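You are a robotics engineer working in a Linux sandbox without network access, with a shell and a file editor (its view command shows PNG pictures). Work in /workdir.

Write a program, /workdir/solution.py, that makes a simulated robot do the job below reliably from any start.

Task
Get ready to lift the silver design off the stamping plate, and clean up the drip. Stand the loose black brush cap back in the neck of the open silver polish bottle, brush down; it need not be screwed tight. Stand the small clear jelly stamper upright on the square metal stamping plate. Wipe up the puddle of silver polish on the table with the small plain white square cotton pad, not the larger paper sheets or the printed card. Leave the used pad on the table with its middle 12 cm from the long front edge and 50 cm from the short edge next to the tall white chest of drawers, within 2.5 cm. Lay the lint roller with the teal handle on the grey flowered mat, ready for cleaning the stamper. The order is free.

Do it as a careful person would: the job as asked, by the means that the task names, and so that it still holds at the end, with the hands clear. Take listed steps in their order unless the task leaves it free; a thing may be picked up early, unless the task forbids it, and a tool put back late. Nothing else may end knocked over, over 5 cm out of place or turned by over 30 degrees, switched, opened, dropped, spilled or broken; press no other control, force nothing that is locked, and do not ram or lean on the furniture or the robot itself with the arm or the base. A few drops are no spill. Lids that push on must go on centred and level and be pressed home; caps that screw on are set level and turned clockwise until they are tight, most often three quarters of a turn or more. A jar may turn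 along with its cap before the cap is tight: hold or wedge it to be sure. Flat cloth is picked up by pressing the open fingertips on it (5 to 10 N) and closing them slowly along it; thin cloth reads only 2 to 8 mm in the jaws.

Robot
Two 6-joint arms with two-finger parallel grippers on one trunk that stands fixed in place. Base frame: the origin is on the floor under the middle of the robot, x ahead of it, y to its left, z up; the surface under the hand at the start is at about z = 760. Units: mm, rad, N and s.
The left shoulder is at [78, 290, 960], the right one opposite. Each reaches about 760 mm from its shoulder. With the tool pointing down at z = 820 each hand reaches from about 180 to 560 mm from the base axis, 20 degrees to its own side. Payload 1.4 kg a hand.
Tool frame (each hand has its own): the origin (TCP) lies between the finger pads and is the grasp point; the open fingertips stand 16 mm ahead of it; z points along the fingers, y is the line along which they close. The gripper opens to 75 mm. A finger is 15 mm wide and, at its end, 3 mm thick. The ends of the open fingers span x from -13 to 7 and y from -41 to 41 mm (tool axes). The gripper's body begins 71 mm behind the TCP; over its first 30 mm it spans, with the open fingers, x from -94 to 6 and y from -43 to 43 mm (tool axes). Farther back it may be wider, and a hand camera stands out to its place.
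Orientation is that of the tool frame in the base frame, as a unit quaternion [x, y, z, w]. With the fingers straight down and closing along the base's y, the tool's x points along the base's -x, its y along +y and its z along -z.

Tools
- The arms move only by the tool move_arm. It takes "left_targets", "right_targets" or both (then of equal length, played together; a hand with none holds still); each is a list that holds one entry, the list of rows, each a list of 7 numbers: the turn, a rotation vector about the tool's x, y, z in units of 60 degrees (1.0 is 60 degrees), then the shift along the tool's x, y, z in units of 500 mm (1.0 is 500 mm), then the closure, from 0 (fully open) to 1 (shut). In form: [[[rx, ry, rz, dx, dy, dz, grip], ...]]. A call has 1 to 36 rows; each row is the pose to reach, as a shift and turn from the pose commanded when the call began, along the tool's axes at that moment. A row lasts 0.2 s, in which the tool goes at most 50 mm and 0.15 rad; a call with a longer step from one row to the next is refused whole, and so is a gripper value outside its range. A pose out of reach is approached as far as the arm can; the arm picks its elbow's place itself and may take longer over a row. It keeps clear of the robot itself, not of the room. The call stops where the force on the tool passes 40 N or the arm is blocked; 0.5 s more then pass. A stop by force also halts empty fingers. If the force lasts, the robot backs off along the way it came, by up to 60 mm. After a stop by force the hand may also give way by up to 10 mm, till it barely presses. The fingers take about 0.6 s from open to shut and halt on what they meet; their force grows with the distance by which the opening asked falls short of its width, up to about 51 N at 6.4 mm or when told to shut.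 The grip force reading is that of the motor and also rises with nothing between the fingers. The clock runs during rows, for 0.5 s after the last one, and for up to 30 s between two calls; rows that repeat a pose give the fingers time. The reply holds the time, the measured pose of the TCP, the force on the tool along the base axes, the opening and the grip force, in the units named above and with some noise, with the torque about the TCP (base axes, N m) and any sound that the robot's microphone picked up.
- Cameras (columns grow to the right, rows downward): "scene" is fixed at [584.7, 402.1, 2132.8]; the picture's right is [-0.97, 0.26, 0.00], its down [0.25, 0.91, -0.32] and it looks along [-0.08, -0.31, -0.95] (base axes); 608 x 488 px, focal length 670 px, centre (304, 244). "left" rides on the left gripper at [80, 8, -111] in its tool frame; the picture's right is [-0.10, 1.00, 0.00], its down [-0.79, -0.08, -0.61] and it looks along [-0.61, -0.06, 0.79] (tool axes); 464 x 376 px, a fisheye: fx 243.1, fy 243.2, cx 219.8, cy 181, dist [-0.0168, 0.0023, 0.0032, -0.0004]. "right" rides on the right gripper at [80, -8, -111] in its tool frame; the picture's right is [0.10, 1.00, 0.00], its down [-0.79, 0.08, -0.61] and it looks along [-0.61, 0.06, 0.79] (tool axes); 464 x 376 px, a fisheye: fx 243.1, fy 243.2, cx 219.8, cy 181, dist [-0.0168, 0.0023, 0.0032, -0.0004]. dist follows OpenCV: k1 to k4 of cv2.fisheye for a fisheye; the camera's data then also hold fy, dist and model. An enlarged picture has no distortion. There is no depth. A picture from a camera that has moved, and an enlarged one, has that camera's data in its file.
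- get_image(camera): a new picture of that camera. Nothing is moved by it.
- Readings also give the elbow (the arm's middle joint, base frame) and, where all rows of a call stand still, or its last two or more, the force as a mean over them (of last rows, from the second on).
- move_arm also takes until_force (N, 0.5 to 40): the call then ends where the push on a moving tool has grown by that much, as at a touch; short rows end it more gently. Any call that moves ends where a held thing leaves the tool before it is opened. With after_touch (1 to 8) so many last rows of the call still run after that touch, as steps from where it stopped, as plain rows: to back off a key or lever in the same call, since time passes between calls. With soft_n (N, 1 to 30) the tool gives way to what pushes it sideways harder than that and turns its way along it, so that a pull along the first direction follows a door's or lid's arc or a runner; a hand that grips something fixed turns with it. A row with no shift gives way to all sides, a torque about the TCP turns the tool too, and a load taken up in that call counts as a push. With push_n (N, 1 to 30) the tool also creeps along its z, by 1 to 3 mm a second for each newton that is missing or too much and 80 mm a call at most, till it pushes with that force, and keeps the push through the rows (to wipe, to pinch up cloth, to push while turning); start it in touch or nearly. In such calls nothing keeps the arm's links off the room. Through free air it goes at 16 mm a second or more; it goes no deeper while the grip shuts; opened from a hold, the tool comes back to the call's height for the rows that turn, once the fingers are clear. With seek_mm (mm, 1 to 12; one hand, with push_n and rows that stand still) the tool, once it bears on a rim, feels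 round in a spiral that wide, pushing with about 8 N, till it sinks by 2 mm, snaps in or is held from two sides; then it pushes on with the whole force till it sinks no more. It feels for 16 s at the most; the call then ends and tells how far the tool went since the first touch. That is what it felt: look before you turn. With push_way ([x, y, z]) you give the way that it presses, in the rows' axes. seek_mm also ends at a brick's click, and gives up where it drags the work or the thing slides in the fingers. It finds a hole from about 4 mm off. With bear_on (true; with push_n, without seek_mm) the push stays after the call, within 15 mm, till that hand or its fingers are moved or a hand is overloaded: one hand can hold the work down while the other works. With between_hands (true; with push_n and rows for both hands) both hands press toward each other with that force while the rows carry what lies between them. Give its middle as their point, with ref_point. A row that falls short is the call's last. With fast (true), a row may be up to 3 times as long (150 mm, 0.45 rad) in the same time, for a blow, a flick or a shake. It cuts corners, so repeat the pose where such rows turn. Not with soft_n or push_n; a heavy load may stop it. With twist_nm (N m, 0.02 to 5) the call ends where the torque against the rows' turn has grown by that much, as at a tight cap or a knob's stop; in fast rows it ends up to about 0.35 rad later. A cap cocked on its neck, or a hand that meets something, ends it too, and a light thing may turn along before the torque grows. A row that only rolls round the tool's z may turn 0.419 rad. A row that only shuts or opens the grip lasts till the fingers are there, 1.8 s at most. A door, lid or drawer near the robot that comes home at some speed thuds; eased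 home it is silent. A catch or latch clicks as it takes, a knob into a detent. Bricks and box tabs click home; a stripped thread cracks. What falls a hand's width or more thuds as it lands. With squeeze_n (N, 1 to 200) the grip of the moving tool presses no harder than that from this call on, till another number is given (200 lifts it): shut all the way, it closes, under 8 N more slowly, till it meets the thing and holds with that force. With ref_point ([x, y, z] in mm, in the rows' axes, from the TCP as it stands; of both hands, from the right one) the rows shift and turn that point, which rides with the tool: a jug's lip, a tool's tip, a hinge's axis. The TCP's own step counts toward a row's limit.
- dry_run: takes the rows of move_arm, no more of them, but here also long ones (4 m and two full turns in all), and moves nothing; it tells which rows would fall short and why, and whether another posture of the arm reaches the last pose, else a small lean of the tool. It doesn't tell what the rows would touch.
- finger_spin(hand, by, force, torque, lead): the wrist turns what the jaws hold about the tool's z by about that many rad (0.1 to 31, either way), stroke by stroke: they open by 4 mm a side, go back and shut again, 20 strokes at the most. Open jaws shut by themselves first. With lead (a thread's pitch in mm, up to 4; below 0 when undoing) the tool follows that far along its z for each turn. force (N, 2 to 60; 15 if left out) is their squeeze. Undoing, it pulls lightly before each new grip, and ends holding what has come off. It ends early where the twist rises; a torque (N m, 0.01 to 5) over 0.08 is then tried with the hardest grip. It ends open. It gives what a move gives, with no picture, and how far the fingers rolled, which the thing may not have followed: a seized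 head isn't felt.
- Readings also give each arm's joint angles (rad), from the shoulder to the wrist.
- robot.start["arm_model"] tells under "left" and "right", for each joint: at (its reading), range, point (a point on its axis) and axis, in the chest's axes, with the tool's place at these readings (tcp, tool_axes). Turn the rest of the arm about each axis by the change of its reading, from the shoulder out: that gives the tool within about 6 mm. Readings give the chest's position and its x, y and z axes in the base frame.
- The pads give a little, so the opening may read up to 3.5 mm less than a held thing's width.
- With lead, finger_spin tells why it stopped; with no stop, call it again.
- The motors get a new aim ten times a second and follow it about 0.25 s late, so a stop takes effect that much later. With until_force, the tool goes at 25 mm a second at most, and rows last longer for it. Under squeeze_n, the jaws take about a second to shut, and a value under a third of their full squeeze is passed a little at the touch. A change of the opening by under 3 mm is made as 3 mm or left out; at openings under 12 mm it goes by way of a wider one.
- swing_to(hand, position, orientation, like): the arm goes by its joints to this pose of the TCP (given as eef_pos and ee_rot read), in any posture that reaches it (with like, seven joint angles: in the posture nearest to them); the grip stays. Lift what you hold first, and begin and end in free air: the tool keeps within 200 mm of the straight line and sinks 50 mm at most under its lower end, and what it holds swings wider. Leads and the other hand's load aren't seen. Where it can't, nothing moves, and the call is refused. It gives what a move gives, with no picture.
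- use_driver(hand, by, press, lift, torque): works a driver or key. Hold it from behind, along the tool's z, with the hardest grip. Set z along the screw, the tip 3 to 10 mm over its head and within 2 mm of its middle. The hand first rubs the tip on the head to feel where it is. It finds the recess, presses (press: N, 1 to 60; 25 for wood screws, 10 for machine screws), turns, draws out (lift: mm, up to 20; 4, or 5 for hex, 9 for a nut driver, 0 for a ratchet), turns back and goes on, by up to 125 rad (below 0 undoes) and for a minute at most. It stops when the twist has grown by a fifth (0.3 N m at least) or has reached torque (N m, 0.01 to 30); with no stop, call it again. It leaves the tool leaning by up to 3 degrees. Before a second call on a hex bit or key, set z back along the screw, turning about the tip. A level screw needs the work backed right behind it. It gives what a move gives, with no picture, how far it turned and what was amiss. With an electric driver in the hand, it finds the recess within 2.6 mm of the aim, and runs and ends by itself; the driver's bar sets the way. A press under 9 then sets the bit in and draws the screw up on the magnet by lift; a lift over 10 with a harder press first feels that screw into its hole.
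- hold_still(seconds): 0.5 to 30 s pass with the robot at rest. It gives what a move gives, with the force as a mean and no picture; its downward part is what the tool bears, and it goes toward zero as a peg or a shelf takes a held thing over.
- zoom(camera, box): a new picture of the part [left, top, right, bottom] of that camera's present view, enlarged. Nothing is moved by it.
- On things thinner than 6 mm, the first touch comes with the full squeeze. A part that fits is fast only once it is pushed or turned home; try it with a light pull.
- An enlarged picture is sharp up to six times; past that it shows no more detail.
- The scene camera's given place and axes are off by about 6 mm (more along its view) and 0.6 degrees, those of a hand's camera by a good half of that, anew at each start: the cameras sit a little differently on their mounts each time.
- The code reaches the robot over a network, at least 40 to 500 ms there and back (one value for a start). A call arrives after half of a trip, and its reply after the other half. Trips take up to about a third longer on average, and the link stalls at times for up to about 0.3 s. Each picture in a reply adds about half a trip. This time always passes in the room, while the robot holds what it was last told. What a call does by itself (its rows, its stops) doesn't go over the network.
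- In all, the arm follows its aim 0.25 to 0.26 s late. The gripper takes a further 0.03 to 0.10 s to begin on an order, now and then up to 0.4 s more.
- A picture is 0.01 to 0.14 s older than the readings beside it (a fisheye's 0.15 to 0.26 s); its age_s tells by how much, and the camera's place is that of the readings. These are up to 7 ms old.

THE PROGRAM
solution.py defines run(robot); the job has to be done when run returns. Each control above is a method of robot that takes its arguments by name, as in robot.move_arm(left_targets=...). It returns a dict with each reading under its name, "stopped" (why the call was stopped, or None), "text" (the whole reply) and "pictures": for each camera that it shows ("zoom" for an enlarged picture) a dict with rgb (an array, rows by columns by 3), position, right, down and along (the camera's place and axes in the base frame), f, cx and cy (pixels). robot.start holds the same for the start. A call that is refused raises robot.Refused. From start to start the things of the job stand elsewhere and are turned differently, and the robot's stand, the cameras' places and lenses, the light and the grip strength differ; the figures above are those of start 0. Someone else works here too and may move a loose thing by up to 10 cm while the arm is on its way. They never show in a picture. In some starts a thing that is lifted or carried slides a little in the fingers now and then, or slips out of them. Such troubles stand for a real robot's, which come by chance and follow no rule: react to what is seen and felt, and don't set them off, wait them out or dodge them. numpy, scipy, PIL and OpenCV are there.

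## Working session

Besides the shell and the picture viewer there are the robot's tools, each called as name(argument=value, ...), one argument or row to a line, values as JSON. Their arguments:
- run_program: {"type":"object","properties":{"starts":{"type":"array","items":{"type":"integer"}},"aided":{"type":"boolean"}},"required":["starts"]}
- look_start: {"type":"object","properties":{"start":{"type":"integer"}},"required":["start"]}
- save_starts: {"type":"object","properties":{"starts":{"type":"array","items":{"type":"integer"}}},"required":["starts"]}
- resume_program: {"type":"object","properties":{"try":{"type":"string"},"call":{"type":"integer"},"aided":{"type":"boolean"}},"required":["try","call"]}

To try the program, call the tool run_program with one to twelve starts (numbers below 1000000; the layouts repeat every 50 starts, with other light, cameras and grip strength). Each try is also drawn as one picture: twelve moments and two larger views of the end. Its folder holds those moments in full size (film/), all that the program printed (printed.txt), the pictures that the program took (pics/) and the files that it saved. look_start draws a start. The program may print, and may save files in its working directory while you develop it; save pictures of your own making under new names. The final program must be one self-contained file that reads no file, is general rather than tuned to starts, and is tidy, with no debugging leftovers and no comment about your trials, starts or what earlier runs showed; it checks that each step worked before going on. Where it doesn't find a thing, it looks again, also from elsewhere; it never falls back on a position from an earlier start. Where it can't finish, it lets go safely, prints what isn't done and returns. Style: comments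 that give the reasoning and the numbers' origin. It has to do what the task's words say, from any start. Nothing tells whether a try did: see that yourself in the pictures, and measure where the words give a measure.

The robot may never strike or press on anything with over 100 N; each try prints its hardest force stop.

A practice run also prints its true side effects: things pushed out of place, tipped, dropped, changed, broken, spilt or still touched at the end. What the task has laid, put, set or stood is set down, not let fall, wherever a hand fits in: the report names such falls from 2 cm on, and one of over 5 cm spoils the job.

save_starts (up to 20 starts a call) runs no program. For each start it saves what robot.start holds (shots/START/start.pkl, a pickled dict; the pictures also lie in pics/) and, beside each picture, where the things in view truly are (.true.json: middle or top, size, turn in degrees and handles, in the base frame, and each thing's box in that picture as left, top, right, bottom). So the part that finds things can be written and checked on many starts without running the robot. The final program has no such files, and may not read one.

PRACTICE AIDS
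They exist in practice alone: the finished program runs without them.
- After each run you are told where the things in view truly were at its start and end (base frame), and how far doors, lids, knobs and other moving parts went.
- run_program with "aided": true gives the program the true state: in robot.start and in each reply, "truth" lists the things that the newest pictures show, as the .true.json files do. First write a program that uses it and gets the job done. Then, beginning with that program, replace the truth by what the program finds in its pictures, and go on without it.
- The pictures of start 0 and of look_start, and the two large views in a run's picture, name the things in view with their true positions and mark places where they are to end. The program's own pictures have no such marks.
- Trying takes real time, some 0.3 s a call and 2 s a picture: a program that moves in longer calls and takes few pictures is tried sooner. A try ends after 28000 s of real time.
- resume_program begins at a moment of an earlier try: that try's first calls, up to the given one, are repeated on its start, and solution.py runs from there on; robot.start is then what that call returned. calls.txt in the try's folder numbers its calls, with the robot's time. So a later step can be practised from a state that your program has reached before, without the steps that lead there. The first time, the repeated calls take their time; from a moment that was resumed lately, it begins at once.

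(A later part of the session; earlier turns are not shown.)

View /workdir/runs/056_start38/film.png

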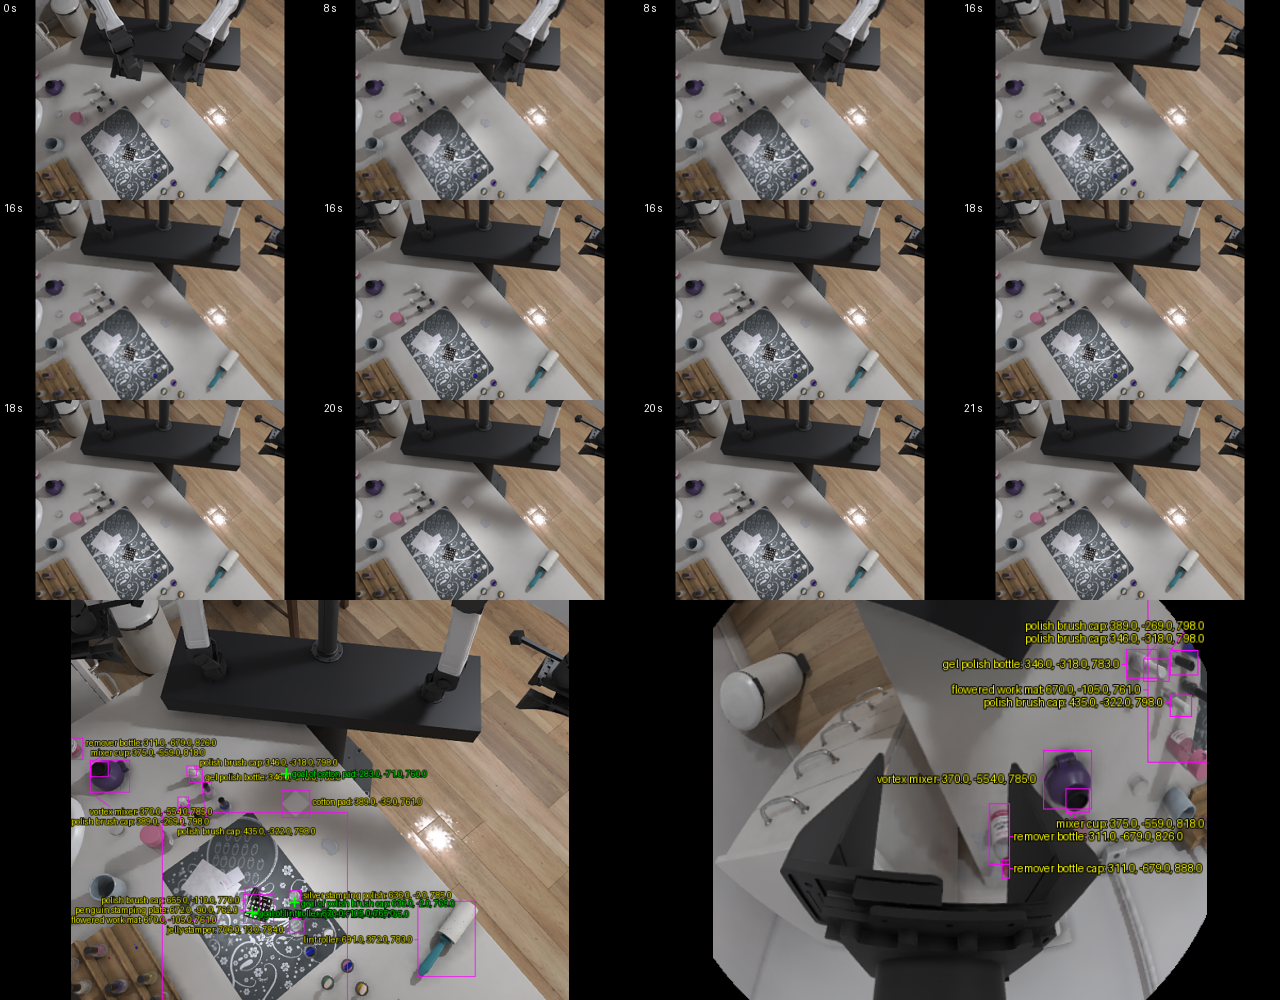

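```bash
cd /workdir; cat > t105.py <<'E'
import dev,numpy as np,cv2,glob
from PIL import Image
M=dev.load()
a=np.array(Image.open('runs/056_start38/pics/009_scene.png').convert('RGB'))
a=cv2.resize(a,None,fx=1.5,fy=1.5,interpolation=cv2.INTER_CUBIC)
ims=[]
for run in ['055_start60','055_start65','055_start70']:
    for v in dev.views(run,M):
        if v.tag=='edge': ims.append(v.rgb);print(run,v.C)
b=np.vstack(ims[:2]);H=max(a.shape[0],b.shape[0])
pad=lambda x:np.pad(x,((0,H-x.shape[0]),(0,0),(0,0)))
Image.fromarray(np.hstack([pad(a),pad(b)])).save('v/b.png')
E
python t105.py; grep -h "edge\|GOAL" runs/055_start6[05]/log.txt | cut -c1-200
```

```text
055_start60 [ 276.72926763 -302.91526633 1099.06271118]
055_start65 [ 330.32002874 -413.60768036 1094.48646313]
055_start70 [ 272.45722874 -306.38858478 1098.87985377]
[276]   edge [ 373.8 -250.   760. ] [-1.  0.  0.] (array([ 179.3, -229. ,  760. ]), array([-1., -0.,  0.]))
[279]   edge [ 221.2 -499.7  760. ] [ 0. -1.  0.] (array([ 222.3, -654.1,  760. ]), array([-0., -1.,  0.]))
[280] PAD GOAL error [ 1.5 -0.4]
[333]   edge [ 428.1 -250.   760. ] [-1.  0.  0.] (array([ 231.9, -344. ,  760. ]), array([-1.,  0.,  0.]))
[336]   edge [ 271.9 -500.   760. ] [-0. -1.  0.] (array([ 271.8, -765.3,  760. ]), array([ 0., -1.,  0.]))
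[337] PAD GOAL error [ 1.5 -1.4]
```

View /workdir/v/b.png

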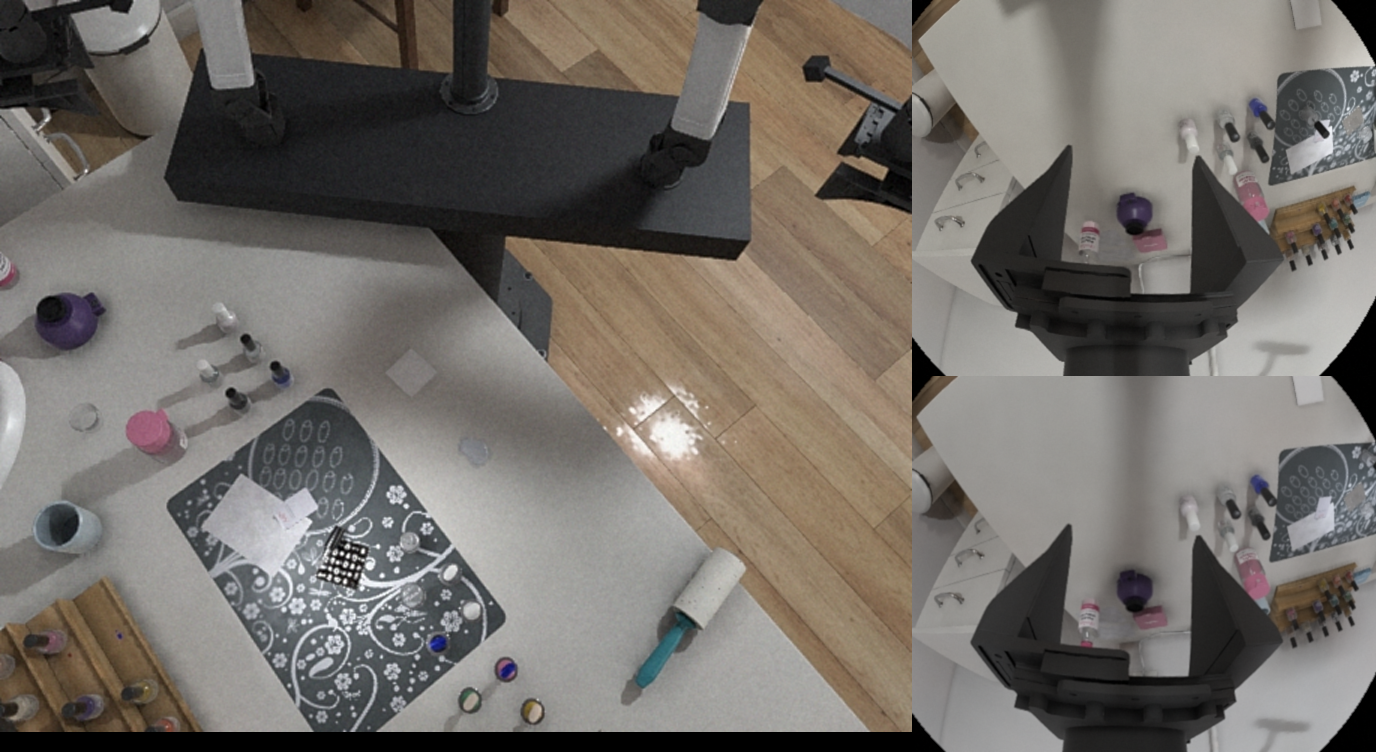

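```bash
cd /workdir; cp solution.py solution_056.py; python - <<'E'
from ed import *
sub('a_core.py','''# All lengths are mm, in the base frame. The things' sizes were measured in enlarged pictures.
''','''# All lengths are mm; the things' sizes were measured in enlarged pictures. Places count from the
# robot's base, but along the table's axes: x from its front to its back, y to the left. The robot
# may stand at a slant to the table; "facing" is its heading in these axes.
''')
sub('a_core.py','''    def __init__(self, robot):
        self.robot = robot
        self.view = View(robot.start["pictures"]["scene"])
''','''    def __init__(self, robot, facing):
        view, R = View(robot.start["pictures"]["scene"]), turn(2, facing)
        self.robot, self.view = robot, view.placed(R @ view.C, R @ view.R)
''')
cut('a_core.py','''    def _find_roughly(self):''','''    def _fit_edges''','')
sub('a_core.py','''class Mat:
''','''def find_mat(view, near, widest):
    """Middle and turn of the rectangle of the mat's size that is darker inside than outside on all four sides."""
    step, best = 4.0, (0.0,)
    nx, ny = np.round(MAT_HALF / step).astype(int)
    for yaw in np.radians(np.arange(-widest, widest + 1, 1.5)):
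        points = grid(near, (400, 520), step, yaw)
        shade = np.log(grey(view.sample(points)) + 5)
        score = 0.0
        for axis, half, length in ((0, nx, ny), (1, ny, nx)):
            rise = np.roll(shade, -2, axis) - np.roll(shade, 2, axis)
            for side in (1, -1):
                edge = ndimage.uniform_filter1d(np.clip(side * rise, -0.4, 0.4), 2 * length, 1 - axis)
                score = score + np.roll(edge, -side * half, axis) / 4
        k = np.unravel_index(score.argmax(), score.shape)
        best = max(best, (score[k], points[k], yaw), key=lambda b: b[0])
    if best[0] < 0.12:
        raise Trouble("the mat is not in sight")
    return best[1:]


class Mat:
''')
sub('a_core.py','''    def __init__(self, scene):
        self.scene, self._rays = scene, {}
''','''    def __init__(self, scene, near):
        self.scene, self.centre, self._rays = scene, near, {}
''')
sub('a_core.py','''        self._find_roughly()
''','''        self.centre, self.yaw = find_mat(self.scene.picture(), self.centre, 30)
''')
sub('c_arm.py','''    def __init__(self, robot, side):
        self.robot, self.side = robot, side
''','''    def __init__(self, robot, side, facing):
        self.robot, self.side, self.facing = robot, side, facing
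''')
sub('c_arm.py','''np.array([60.0, -300.0 * self.sign, 960.0])''','''turn(2, facing) @ [60.0, -300.0 * self.sign, 960.0]''')
sub('c_arm.py','''        p, R = self.reading()
''','''        p, R = np.array(self.reply[side + "_eef_pos"]), Rotation.from_quat(self.reply[side + "_ee_rot"]).as_matrix()
''')
cut('c_arm.py','''    def reading(self):''','''    def joints(self):''','')
sub('c_arm.py','''R = turn(2, self.sign * q[..., 0])''','''R = turn(2, self.facing + self.sign * q[..., 0])''')
sub('c_arm.py','''        q = [self.sign * azimuth, lift,''','''        base = (azimuth - self.facing + np.pi) % (2 * np.pi) - np.pi
        q = [self.sign * base, lift,''')
sub('c_arm.py','''        """Joint angles for a place high over the arm's own side of the table, fingers down."""
        return self.inverse(np.array([x, -y * self.sign, 1005.0]), leaning(-azimuth * self.sign, 0.0))[0]
''','''        """Joint angles for a high place, fingers down; x ahead of the robot, y and azimuth to the arm's side."""
        p = turn(2, self.facing) @ [x, -y * self.sign, 1005.0]
        return self.inverse(p, leaning(self.facing - azimuth * self.sign, 0.0))[0]
''')
sub('d_plan.py','''STAND = block(np.array([47.0, 0]), 0, 863, (122, 420))  # the plate that bears the robot's arms
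''','''def robot_stand(facing):
    """The plate that bears the robot's arms; it may jut over the table."""
    return block(np.array([0, 0, facing]), 0, 863, (122, 420), 47)
''')
sub('f_survey.py','''    def __init__(self, mat, left, stands):
        self.mat = mat
''','''    def __init__(self, mat, robot_stand, left, stands):
        self.mat, self.robot_stand = mat, robot_stand
''')
sub('f_survey.py','''self.clutter + [STAND]''','''self.clutter + [self.robot_stand]''')
sub('h_job.py','''cost += STAND[0](p + R @ arm.mount[0]) < 5  # from over the robot's stand the pad is hidden''','''cost += survey.robot_stand[0](p + R @ arm.mount[0]) < 5  # from over the stand the pad is hidden''')
sub('h_job.py','''aside = 68 if STAND[0](middle) > 121 else -68  # the hand needs 5 cm of room beside the robot's stand''','''aside = 68 if self.robot_stand[0](middle) > 121 else -68  # the hand needs 5 cm beside the robot's stand''')
sub('h_job.py','''        self.arms = [Arm(robot, side) for side in ("right", "left")]
''','''        ahead = np.array([600, 0, MAT_Z])
        centre, yaw = thrice(lambda: find_mat(SceneCamera(robot, 0.0).picture(), ahead, 84))
        facing = -yaw  # the mat lies square on the table, its long side along the front
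        self.robot_stand = robot_stand(facing)
        self.arms = [Arm(robot, side, facing) for side in ("right", "left")]
''')
sub('h_job.py','''Mat(SceneCamera(robot))''','''Mat(SceneCamera(robot, facing), turn(2, facing) @ centre)''')
sub('h_job.py','''            self.survey = thrice(lambda: Survey(self.mat, self.left, self.survey.stands if self.survey else []))
''','''            stands = self.survey.stands if self.survey else []
            self.survey = thrice(lambda: Survey(self.mat, self.robot_stand, self.left, stands))
''')
E
grep -n "STAND\b" src/*.py | grep -v NAIL; grep -n "reading()" src/*.py; cat ed.py
sed -i 's/def survey_after(r,S,mat,left,stands)/def survey_after(r,S,mat,*a)/' devrun.py
cat > t106.py <<'E'
import dev,numpy as np,pickle,glob,json,time
from PIL import Image
M=dev.load()
fs=sorted(glob.glob('shots/*/pics/000_scene.png'))+sorted(glob.glob('runs/056_*/pics/000_scene.png'))
print(len(fs))
for f in fs:
    d=json.load(open(f[:-3]+'json'));d['rgb']=np.array(Image.open(f).convert('RGB'));t=time.time()
    c,y=M.find_mat(M.View(d),np.array([600,0,761.]),84);print(f.split('/')[1],c[:2].round(),round(np.degrees(y),1),f'{time.time()-t:.1f}s',end=' | ')
E
python t106.py
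```

```text
def sub(f,a,b,n=1):
    s=open('/workdir/src/'+f).read();assert s.count(a)>=1,(f,a);assert n==0 or s.count(a)==n,(f,a,s.count(a));open('/workdir/src/'+f,'w').write(s.replace(a,b))
def cut(f,a,b,new):
    "replace from a up to (not including) b; b None = end"
    s=open('/workdir/src/'+f).read();assert s.count(a)==1,(f,a,s.count(a));i=s.index(a);j=len(s) if b is None else s.index(b,i+1);open('/workdir/src/'+f,'w').write(s[:i]+new+s[j:])
40
0 [648.  60.] 0.0 0.7s | 1 [604.  56.] 0.0 0.7s | 10 [604. 108.] 0.0 0.7s | 11 [592.  96.] 0.0 0.6s | 12 [601. 104.] 1.5 0.6s | 13 [596.  52.] 0.0 0.7s | 14 [656.  -1.] -1.5 0.7s | 15 [648.  12.] 0.0 0.6s | 16 [608. 116.] 0.0 0.7s | 17 [552.  -4.] 0.0 0.7s | 18 [652.  56.] 0.0 0.7s | 19 [596.   8.] 1.5 0.8s | 2 [668.   0.] 0.0 0.7s | 20 [604. 108.] 0.0 0.7s | 21 [591.  52.] 1.5 0.7s | 22 [610.  88.] 1.5 0.7s | 23 [533. 102.] 1.5 0.6s | 24 [616.  96.] 0.0 0.5s | 25 [592.   0.] 0.0 0.7s | 26 [640.  64.] 0.0 0.6s | 27 [592.  20.] 0.0 0.7s | 28 [528.  96.] 0.0 0.7s | 29 [624.  44.] 0.0 0.7s | 3 [644. 104.] 0.0 0.7s | 4 [604.   4.] 0.0 0.8s | 5 [608. 108.] 0.0 0.8s | 6 [592.  60.] 0.0 0.7s | 7 [656.  44.] 0.0 0.8s | 8 [548.   4.] 0.0 0.7s | 9 [592.  40.] 0.0 0.7s | 056_start30 [660.  60.] 0.0 0.7s | 056_start31 [608.  60.] 0.0 0.7s | 056_start32 [550.  95.] 1.5 0.8s | 056_start33 [652.  -4.] 0.0 0.8s | 056_start34 [652.  40.] 0.0 0.8s | 056_start35 [656.   8.] 0.0 0.8s | 056_start36 [616.  52.] 0.0 0.7s | 056_start37 [596. 104.] 0.0 0.7s | 056_start38 [ 657. -102.] -45.0 0.7s | 056_start39 [674. -96.] -45.0 0.8s | 
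```

```bash
cd /workdir; python - <<'E'
from ed import *
sub('c_arm.py','''    def __init__(self, robot, side, facing):
        self.robot, self.side, self.facing = robot, side, facing
''','''    def __init__(self, robot, side):
        self.robot, self.side = robot, side
''')
sub('c_arm.py','''        self.shoulder = turn(2, facing) @ [60.0, -300.0 * self.sign, 960.0]
        self.reply = robot.start
        self.anchor()
''','''        self.reply = robot.start
        self.face(0.0)
''')
sub('c_arm.py','''    # -- readings and kinematics

''','''    # -- readings and kinematics

    def face(self, facing):
        self.facing, self.shoulder = facing, turn(2, facing) @ [60.0, -300.0 * self.sign, 960.0]
        self.anchor()

''')
sub('c_arm.py','''    # -- the hand camera
''','''    def toward(self, p, lean, roll=0.0):
        """Joint angles with the fingers leaning outward at a place, or as near to it as the arm gets."""
        out = unit((p - self.shoulder) * [1, 1, 0])
        R = leaning(np.arctan2(out[1], out[0]), lean) @ turn(2, roll)
        q, spare = self.solve(p - np.arange(0, 400, 10)[:, None] * out, R)
        return q[np.argmax(spare > 6)]

    # -- the hand camera
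''')
cut('h_job.py','''        ahead = np.array([600, 0, MAT_Z])''','''        self.survey = self.pad_goal''','''        self.arms = [Arm(robot, side) for side in ("right", "left")]
        for arm in self.arms:
            for y in (470, 400, 330):  # over the plain table the fingers' outlines are clear
                arm.swing([arm.aside(300, y, 0.6)])
                if arm.find_fingers():
                    break
        centre, yaw = thrice(lambda: find_mat(SceneCamera(robot, 0.0).picture(), np.array([600, 0, MAT_Z]), 84))
        facing = -yaw  # the mat's long side runs along the table's front
        self.robot_stand = robot_stand(facing)
        for arm in self.arms:
            arm.face(facing)
            arm.park()
        self.mat = thrice(lambda: Mat(SceneCamera(robot, facing), turn(2, facing) @ centre))
        for arm in self.arms:
            self.calibrate(arm)
''')
cut('h_job.py','''        arm.mat = self.mat
''','''        arm.park()

    # -- finding''','''        arm.mat = self.mat
        near = unit((arm.shoulder - self.mat.centre) * [1, 1, 0])
        for short, z, lean, roll in ((160, 900, 0.25, 0), (85, 880, 0.55, 1.5), (85, 880, 0.55, -1.5),
                                     (50, 880, 0.75, 0)):
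            arm.swing([arm.toward(at_height(self.mat.centre + short * near, z), lean, roll)])
            arm.locate()
''')
cut('h_job.py','''                p = at_height(self.mat.centre + [x, -arm.sign * y, 0], 960)''','''            arm.park()
            yield from plans''','''                arm.swing([arm.toward(at_height(self.mat.centre + [x, -arm.sign * y, 0], 960), lean)], opening=OPEN)
                view, (p, R) = arm.locate() or arm.picture(), arm.pose()
                plans.append(Plan([view], at_height(p + 250 * R[:, 2], MAT_Z), (190, 190), step))
''')
E
cat > exp17.py <<'E'
import devrun,dev,numpy as np
from devrun import M,log,ST
def run(robot):
    robot=ST['r']=dev.Rec(robot)
    j=M.Job(robot);c=j.mat.centre;log(c,j.mat.yaw,j.arms[0].facing,[len(a.sightings) for a in j.arms])
    S=M.Survey(j.mat,j.robot_stand,{},[])
    a=j.arms[0]
    dev.keep('scene',j.mat.scene.picture(),centre=c)
    for v in j.mat.scene.cover(M.corners(M.at_height(c+[-270,-750,0],760),(200,150)),.8): dev.keep('zoom',v,centre=c)
    dev.keep('hand',a.picture(),centre=c)
    a.swing([a.aside(300,400,.5)]);v=a.locate();dev.keep('hand',v or a.picture(),centre=c,loc=v is not None)
    for dx,dy,z,lean,az in ((-230,-430,1000,.15,-.4),(-260,-480,1020,.2,-.4),(-150,-520,1020,0,.3),(-150,-560,1020,0,.8)):
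        p=M.at_height(c+[dx,dy,0],z);R=M.leaning(az,lean);log(dx,dy,M.stretch(a,p,R))
        if np.isfinite(M.stretch(a,p,R)):
            try: a.swing([a.solve(p,R)[0]])
            except M.Trouble as t: log(t)
            v=a.locate();dev.keep('hand',v or a.picture(),centre=c,loc=v is not None);log('located',v is not None)
E
echo "import sys; sys.path.insert(0,'/workdir')
from exp17 import run" > solution.py; python lint.py | tail -3
```

```text
local grips arm 1480
local grips arm 1541
2055 lines []
```

run_program(
  starts=[38,89],
  aided=true,
)

```text
start 38: the program ran to its end; ended at 126 s after 66 calls; force stops 0; side effects: none; picture: runs/057_start38/film.png
truly, at the start (base frame, mm): polish brush cap middle [655.0, -110.0, 770.0], turned -13.0 degrees; silver stamping polish middle [636.0, -2.0, 785.0], turned 70.0 degrees; jelly stamper middle [706.0, 13.0, 784.0], turned -173.0 degrees; penguin stamping plate middle [672.0, -90.0, 762.0], turned 82.0 degrees; cotton pad middle [389.0, -35.0, 761.0], its own corners [[383.0, 3.0, 761.0], [350.0, -41.0, 761.0], [394.0, -74.0, 761.0], [427.0, -30.0, 761.0]], 100% lying open; table front strip top [463.0, 103.0, 760.0], turned -135.0 degrees; lint roller middle [691.0, 372.0, 783.0], turned 146.0 degrees; flowered work mat middle [670.0, -105.0, 761.0], turned -135.0 degrees; polish brush cap middle [424.0, -219.0, 798.0], turned -160.0 degrees; polish brush cap middle [389.0, -269.0, 798.0], turned -146.0 degrees; blue stamping polish middle [424.0, -219.0, 783.0], turned -160.0 degrees; polish brush cap middle [346.0, -318.0, 798.0], turned -104.0 degrees; white stamping polish middle [389.0, -269.0, 783.0], turned -146.0 degrees; polish brush cap middle [470.0, -272.0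, 798.0], turned -132.0 degrees; polish brush cap middle [435.0, -322.0, 798.0], turned -118.0 degrees; gel polish bottle middle [346.0, -318.0, 783.0], turned -104.0 degrees
truly, at the end (base frame, mm): polish brush cap middle [655.0, -110.0, 770.0], turned -13.0 degrees; silver stamping polish middle [636.0, -2.0, 785.0], turned 70.0 degrees; jelly stamper middle [706.0, 13.0, 784.0], turned -173.0 degrees; penguin stamping plate middle [672.0, -90.0, 762.0], turned 82.0 degrees; cotton pad middle [389.0, -35.0, 761.0], its own corners [[383.0, 3.0, 761.0], [350.0, -41.0, 761.0], [394.0, -74.0, 761.0], [427.0, -30.0, 761.0]], 100% lying open; table front strip top [463.0, 103.0, 760.0], turned -135.0 degrees; lint roller middle [691.0, 372.0, 783.0], turned 146.0 degrees; flowered work mat middle [670.0, -105.0, 761.0], turned -135.0 degrees; polish brush cap middle [346.0, -318.0, 798.0], turned -104.0 degrees; polish brush cap middle [435.0, -322.0, 798.0], turned -118.0 degrees; gel polish bottle middle [346.0, -318.0, 783.0], turned -104.0 degrees; mixer cup middle [375.0, -559.0, 818.0], slid to -0.0 (shut 0.0, open 3.0); polish brush cap middle [389.0, -269.0, 798.0], turned -146.0 degrees; vortex mixer middle [370.0, -554.0, 785.0], turned -135.0 degrees; top coat bottle middle [435.0, -322.0, 783.0], turned -118.0 degrees; white stamping polish middle [389.0, -269.0, 783.0], turned -146.0 degrees
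truly, parts that move: mixer cup slides from 0 (shut) to 3 (open) mm: -0 at the start, -0 to -0 on the way, -0 at the end; mixer power key slides from 0 (shut) to 2 (open) mm: -0 at the start, -0 to -0 on the way, -0 at the end; jelly stamper head slides from 0 (shut) to 4 (open) mm: -0 at the start, -0 to -0 on the way, -0 at the end; dispenser lid turns from 0 (shut) to 125 (open) degrees: 0 at the start, 0 to 0 on the way, 0 at the end

start 89: the program ran to its end; ended at 120 s after 59 calls; force stops 0; side effects: none; picture: runs/057_start89/film.png
truly, at the start (base frame, mm): polish brush cap middle [655.0, -110.0, 770.0], turned -13.0 degrees; silver stamping polish middle [643.0, -7.0, 785.0], turned 62.0 degrees; jelly stamper middle [728.0, -13.0, 784.0], turned -117.0 degrees; penguin stamping plate middle [672.0, -90.0, 762.0], turned 82.0 degrees; cotton pad middle [389.0, -35.0, 761.0], its own corners [[383.0, 3.0, 761.0], [350.0, -41.0, 761.0], [394.0, -74.0, 761.0], [427.0, -30.0, 761.0]], 100% lying open; table front strip top [463.0, 103.0, 760.0], turned -135.0 degrees; lint roller middle [573.0, 288.0, 783.0], turned -72.0 degrees; flowered work mat middle [670.0, -105.0, 761.0], turned -135.0 degrees; polish brush cap middle [424.0, -219.0, 798.0], turned -160.0 degrees; polish brush cap middle [389.0, -269.0, 798.0], turned -146.0 degrees; blue stamping polish middle [424.0, -219.0, 783.0], turned -160.0 degrees; polish brush cap middle [347.0, -318.0, 798.0], turned -104.0 degrees; white stamping polish middle [389.0, -269.0, 783.0], turned -146.0 degrees; polish brush cap middle [470.0, -272.0, 798.0], turned -132.0 degrees; gel polish bottle middle [347.0, -318.0, 783.0], turned -104.0 degrees; polish brush cap middle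 [435.0, -322.0, 798.0], turned -118.0 degrees
truly, at the end (base frame, mm): polish brush cap middle [655.0, -110.0, 770.0], turned -13.0 degrees; silver stamping polish middle [643.0, -7.0, 785.0], turned 62.0 degrees; jelly stamper middle [728.0, -13.0, 784.0], turned -117.0 degrees; penguin stamping plate middle [672.0, -90.0, 762.0], turned 82.0 degrees; cotton pad middle [389.0, -35.0, 761.0], its own corners [[383.0, 3.0, 761.0], [350.0, -41.0, 761.0], [394.0, -74.0, 761.0], [427.0, -30.0, 761.0]], 100% lying open; table front strip top [463.0, 103.0, 760.0], turned -135.0 degrees; lint roller middle [573.0, 288.0, 783.0], turned -72.0 degrees; flowered work mat middle [670.0, -105.0, 761.0], turned -135.0 degrees; polish brush cap middle [347.0, -318.0, 798.0], turned -104.0 degrees; polish brush cap middle [435.0, -322.0, 798.0], turned -118.0 degrees; gel polish bottle middle [347.0, -318.0, 783.0], turned -104.0 degrees; polish brush cap middle [389.0, -269.0, 798.0], turned -146.0 degrees; mixer cup middle [375.0, -559.0, 818.0], slid to -0.0 (shut 0.0, open 3.0); mixer power key middle [344.0, -520.0, 782.0], slid to -0.0 (shut 0.0, open 2.0); vortex mixer middle [370.0, -554.0, 785.0], turned -135.0 degrees; top coat bottle middle [435.0, -322.0, 783.0], turned -118.0 degrees
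truly, parts that move: mixer cup slides from 0 (shut) to 3 (open) mm: -0 at the start, -0 to -0 on the way, -0 at the end; mixer power key slides from 0 (shut) to 2 (open) mm: -0 at the start, -0 to -0 on the way, -0 at the end; jelly stamper head slides from 0 (shut) to 4 (open) mm: -0 at the start, -0 to -0 on the way, -0 at the end; sticky roll turns from 0 (shut) to 360 (open) degrees: -0 at the start, -0 to -0 on the way, -0 at the end
```

```bash
cd /workdir; cut -c1-260 runs/057_start38/log.txt runs/057_start89/log.txt; cat > t107.py <<'E'
import dev,numpy as np,cv2
from PIL import Image
M=dev.load();ims=[]
for run in ['057_start38','057_start89']:
    V=[v for v in dev.views(run,M) if v.tag in('zoom','hand')]
    for v in V:
        c=v.extra['centre'];im=v.rgb.copy()
        for x in range(-418,0,100):
            u=v.pixels(M.at_height(c+[x,-750,0],760))
            cv2.circle(im,tuple(map(int,u)),2,(255,0,0),-1)
        ims.append(cv2.resize(im,(400,324),interpolation=cv2.INTER_AREA))
while len(ims)%4: ims.append(0*ims[0])
Image.fromarray(np.vstack([np.hstack(ims[i:i+4]) for i in range(0,len(ims),4)])).save('v/b.png')
E
python t107.py
```

```text
[43] [539.1 401.8 761. ] -0.014917075306113888 0.7853981633974483 [4, 4]
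[59] SURVEY open bottle [-96.5  49.3] | plate [-8.6 11.7 35.6] | brush cap [-20.8 -20.2  24.4] | stamper [-56.3 109.1] | lint roller [-316.9  357.4 -169.7] | cotton pad [-250.4 -146.5    7. ] stands 3 puddles [1349, 116] scores  bottle 0.52/0.30 capped 0.43/0.
[66] -230 -430 inf
[66] -260 -480 inf
[66] -150 -520 inf
[66] -150 -560 inf
[40] [538.8 401.6 761. ] 0.008163242287676571 0.7853981633974483 [4, 4]
[53] SURVEY open bottle [-88.5  49.2] | plate [-8.8 11.4 37. ] | brush cap [-20.1 -20.5  25.4] | stamper [-24.4 104.6] | lint roller [-349.1  206.9  -26.8] | cotton pad [-246.9 -152.1    8.4] stands 3 puddles [1254, 170] scores  bottle 0.47/0.26 capped 0.32/0.
[59] -230 -430 inf
[59] -260 -480 inf
[59] -150 -520 inf
[59] -150 -560 inf
```

View /workdir/v/b.png

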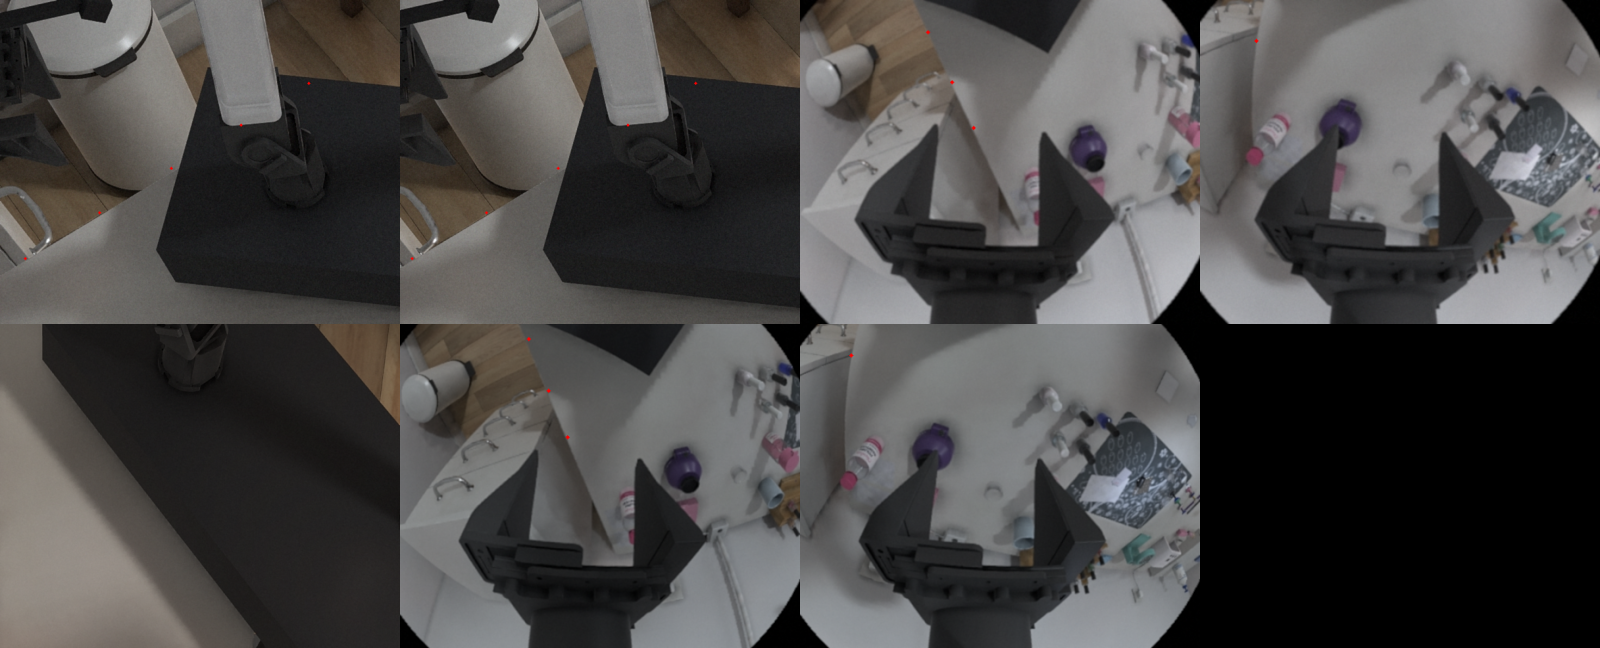

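```bash
cd /workdir; cat > t108.py <<'E'
import dev,numpy as np,cv2,glob,json
from PIL import Image
M=dev.load();ims=[];np.set_printoptions(precision=0,suppress=True)
for f in sorted(glob.glob('shots/*/pics/000_scene.json'))[::3]+sorted(glob.glob('runs/05[567]_*/pics/000_scene.json')):
    d=json.load(open(f));print(f.split('/')[1],np.round(d['position']),round(d['f']),end=' | ')
print()
V=[v for v in dev.views('057_start38',M) if v.tag=='hand'];print([v.C-v.extra['centre'] for v in V])
a=np.hstack([cv2.resize(v.rgb[:280,:232],None,fx=3,fy=3,interpolation=cv2.INTER_CUBIC) for v in V])
W=[[v for v in dev.views(r,M) if v.tag=='wideplan'][0].rgb for r in ('057_start38','057_start89')]
b=np.hstack([cv2.resize(w,(696,446),interpolation=cv2.INTER_AREA) for w in W])
Image.fromarray(np.vstack([a,b])).save('v/b.png')
E
python t108.py
```

```text
0 [ 585.  402. 2133.] 670 | 11 [ 358.  293. 1888.] 439 | 14 [ 693. -221. 1756.] 486 | 17 [ 531. -191. 1786.] 667 | 2 [ 508.   30. 1811.] 670 | 22 [ 564.  144. 2188.] 670 | 25 [ 594. -215. 1783.] 541 | 28 [ 132.  124. 1779.] 551 | 4 [ 541. -231. 1776.] 670 | 7 [ 376.  160. 1808.] 565 | 055_start60 [ 445.  -93. 1804.] 670 | 055_start61 [ 597.  118. 1874.] 464 | 055_start62 [ 795.  179. 2111.] 670 | 055_start63 [ 726.  -56. 1765.] 612 | 055_start65 [ 679. -233. 1756.] 540 | 055_start66 [ 576.  164. 1887.] 465 | 055_start68 [ 706.  517. 2141.] 664 | 055_start69 [ 655. -167. 1777.] 670 | 055_start70 [ 597.  234. 1799.] 503 | 055_start71 [ 639.  111. 1798.] 512 | 056_start30 [ 647.   38. 1842.] 506 | 056_start31 [ 267.  186. 1826.] 531 | 056_start32 [ 233.  183. 2230.] 668 | 056_start33 [ 550.   75. 1869.] 505 | 056_start34 [ 626.  161. 1850.] 536 | 056_start35 [ 554.  231. 1810.] 546 | 056_start36 [ 519. -193. 1793.] 670 | 056_start37 [ 525.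  374. 1781.] 563 | 056_start38 [ 758.   79. 1865.] 523 | 056_start39 [ 481.  149. 1829.] 425 | 057_start38 [ 758.   79. 1865.] 523 | 057_start89 [ 578.  183. 1818.] 493 | 
[array([-198., -629.,  349.]), array([-136., -500.,  356.])]
```

View /workdir/v/b.png

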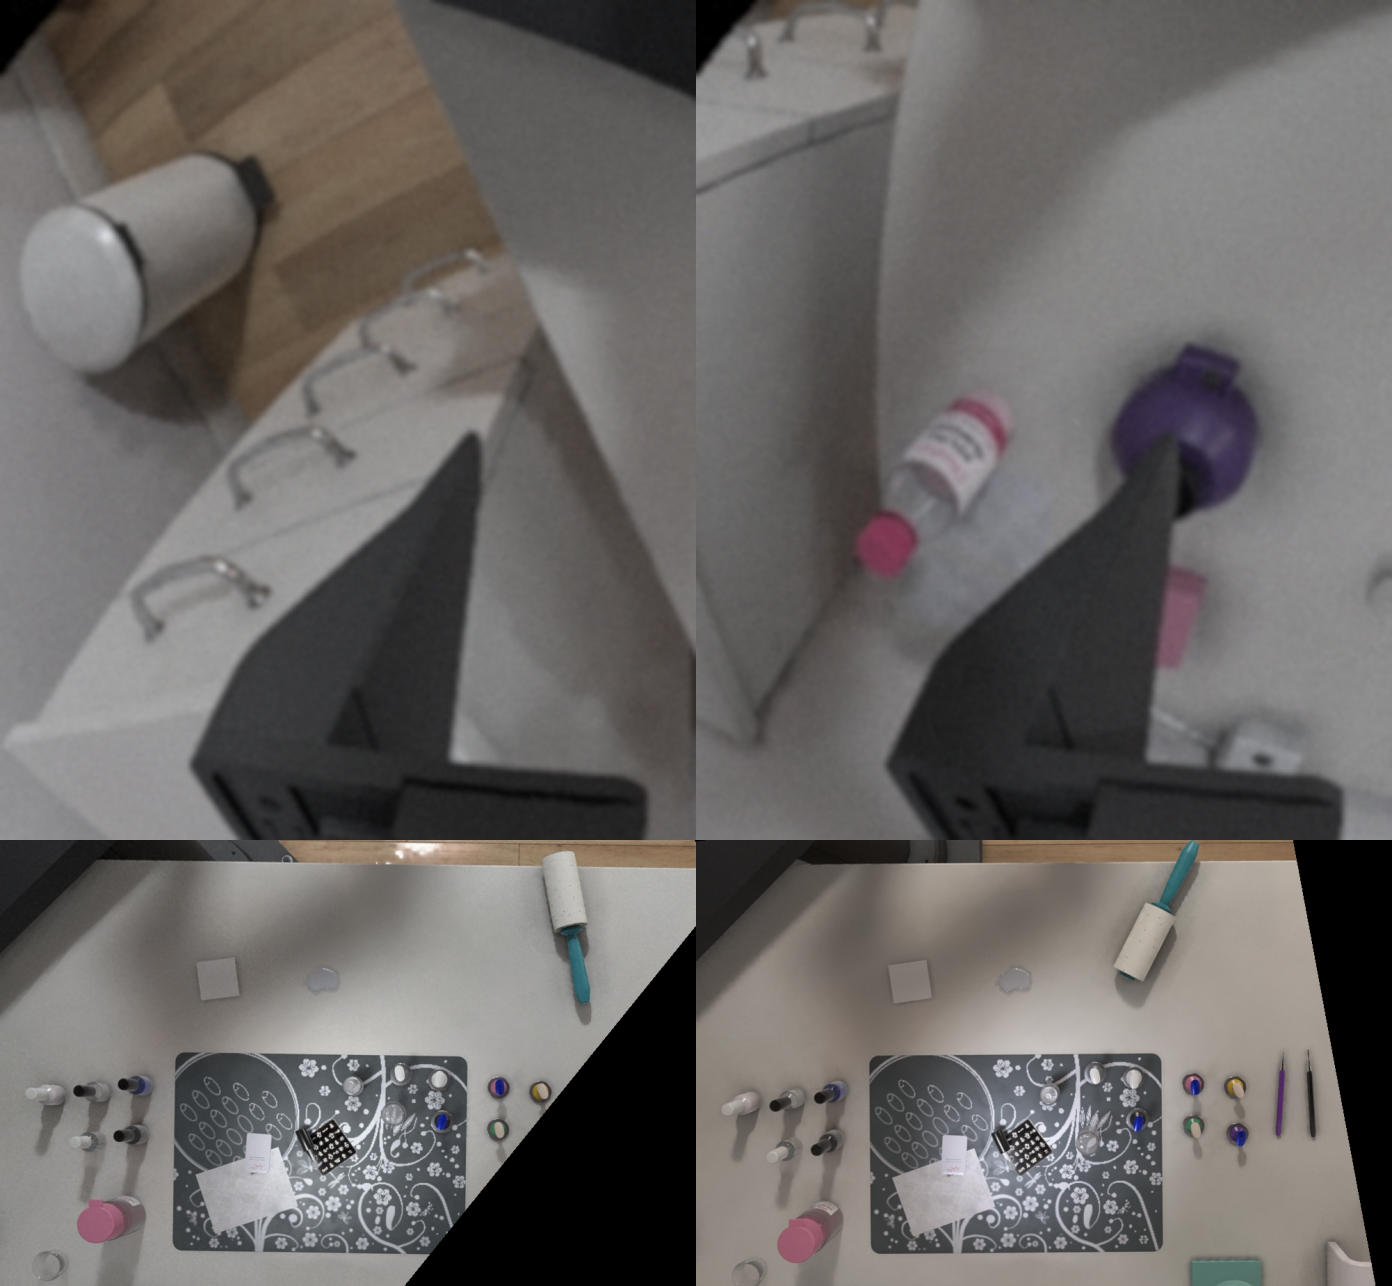

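```bash
cd /workdir; cat > t109.py <<'E'
import dev,numpy as np,cv2
from scipy import ndimage
M=dev.load();np.set_printoptions(precision=0,suppress=True)
V=[v for v in dev.views('057_start38',M) if v.tag=='hand'];c=V[0].extra['centre']
d=[V[0].rays([175,123.]),V[1].rays([35,48.])]
t=np.linalg.solve(np.c_[d[0][:2],-d[1][:2]],(V[1].C-V[0].C)[:2]);print('chest corner',V[0].C+t[0]*d[0]-c,V[1].C+t[1]*d[1]-c)
r=V[0].rays([3,247.]);s=((V[0].C+t[0]*d[0])[0]-V[0].C[0])/r[0];print('top far corner',V[0].C+s*r-c)
for run in ('057_start38','057_start89'):
    R=dev.Replay(run);j=M.Job(R);S=M.Survey(j.mat,j.robot_stand,{},[])
    for p in S.puddles(S.wide): print(run,len(p),p.mean(0)-j.mat.centre,np.ptp(p,axis=0))
E
python t109.py
```

```text
chest corner [  17. -881. -269.] [  17. -881.  -65.]
top far corner [   17. -1457.   111.]
057_start38 1349 [-249.    3.   -1.] [39. 47.  0.]
057_start38 116 [-354. -455.   -1.] [12. 11.  0.]
057_start89 1254 [-249.   -2.   -1.] [37. 45.  0.]
057_start89 170 [-334. -453.   -1.] [14. 18.  0.]
```

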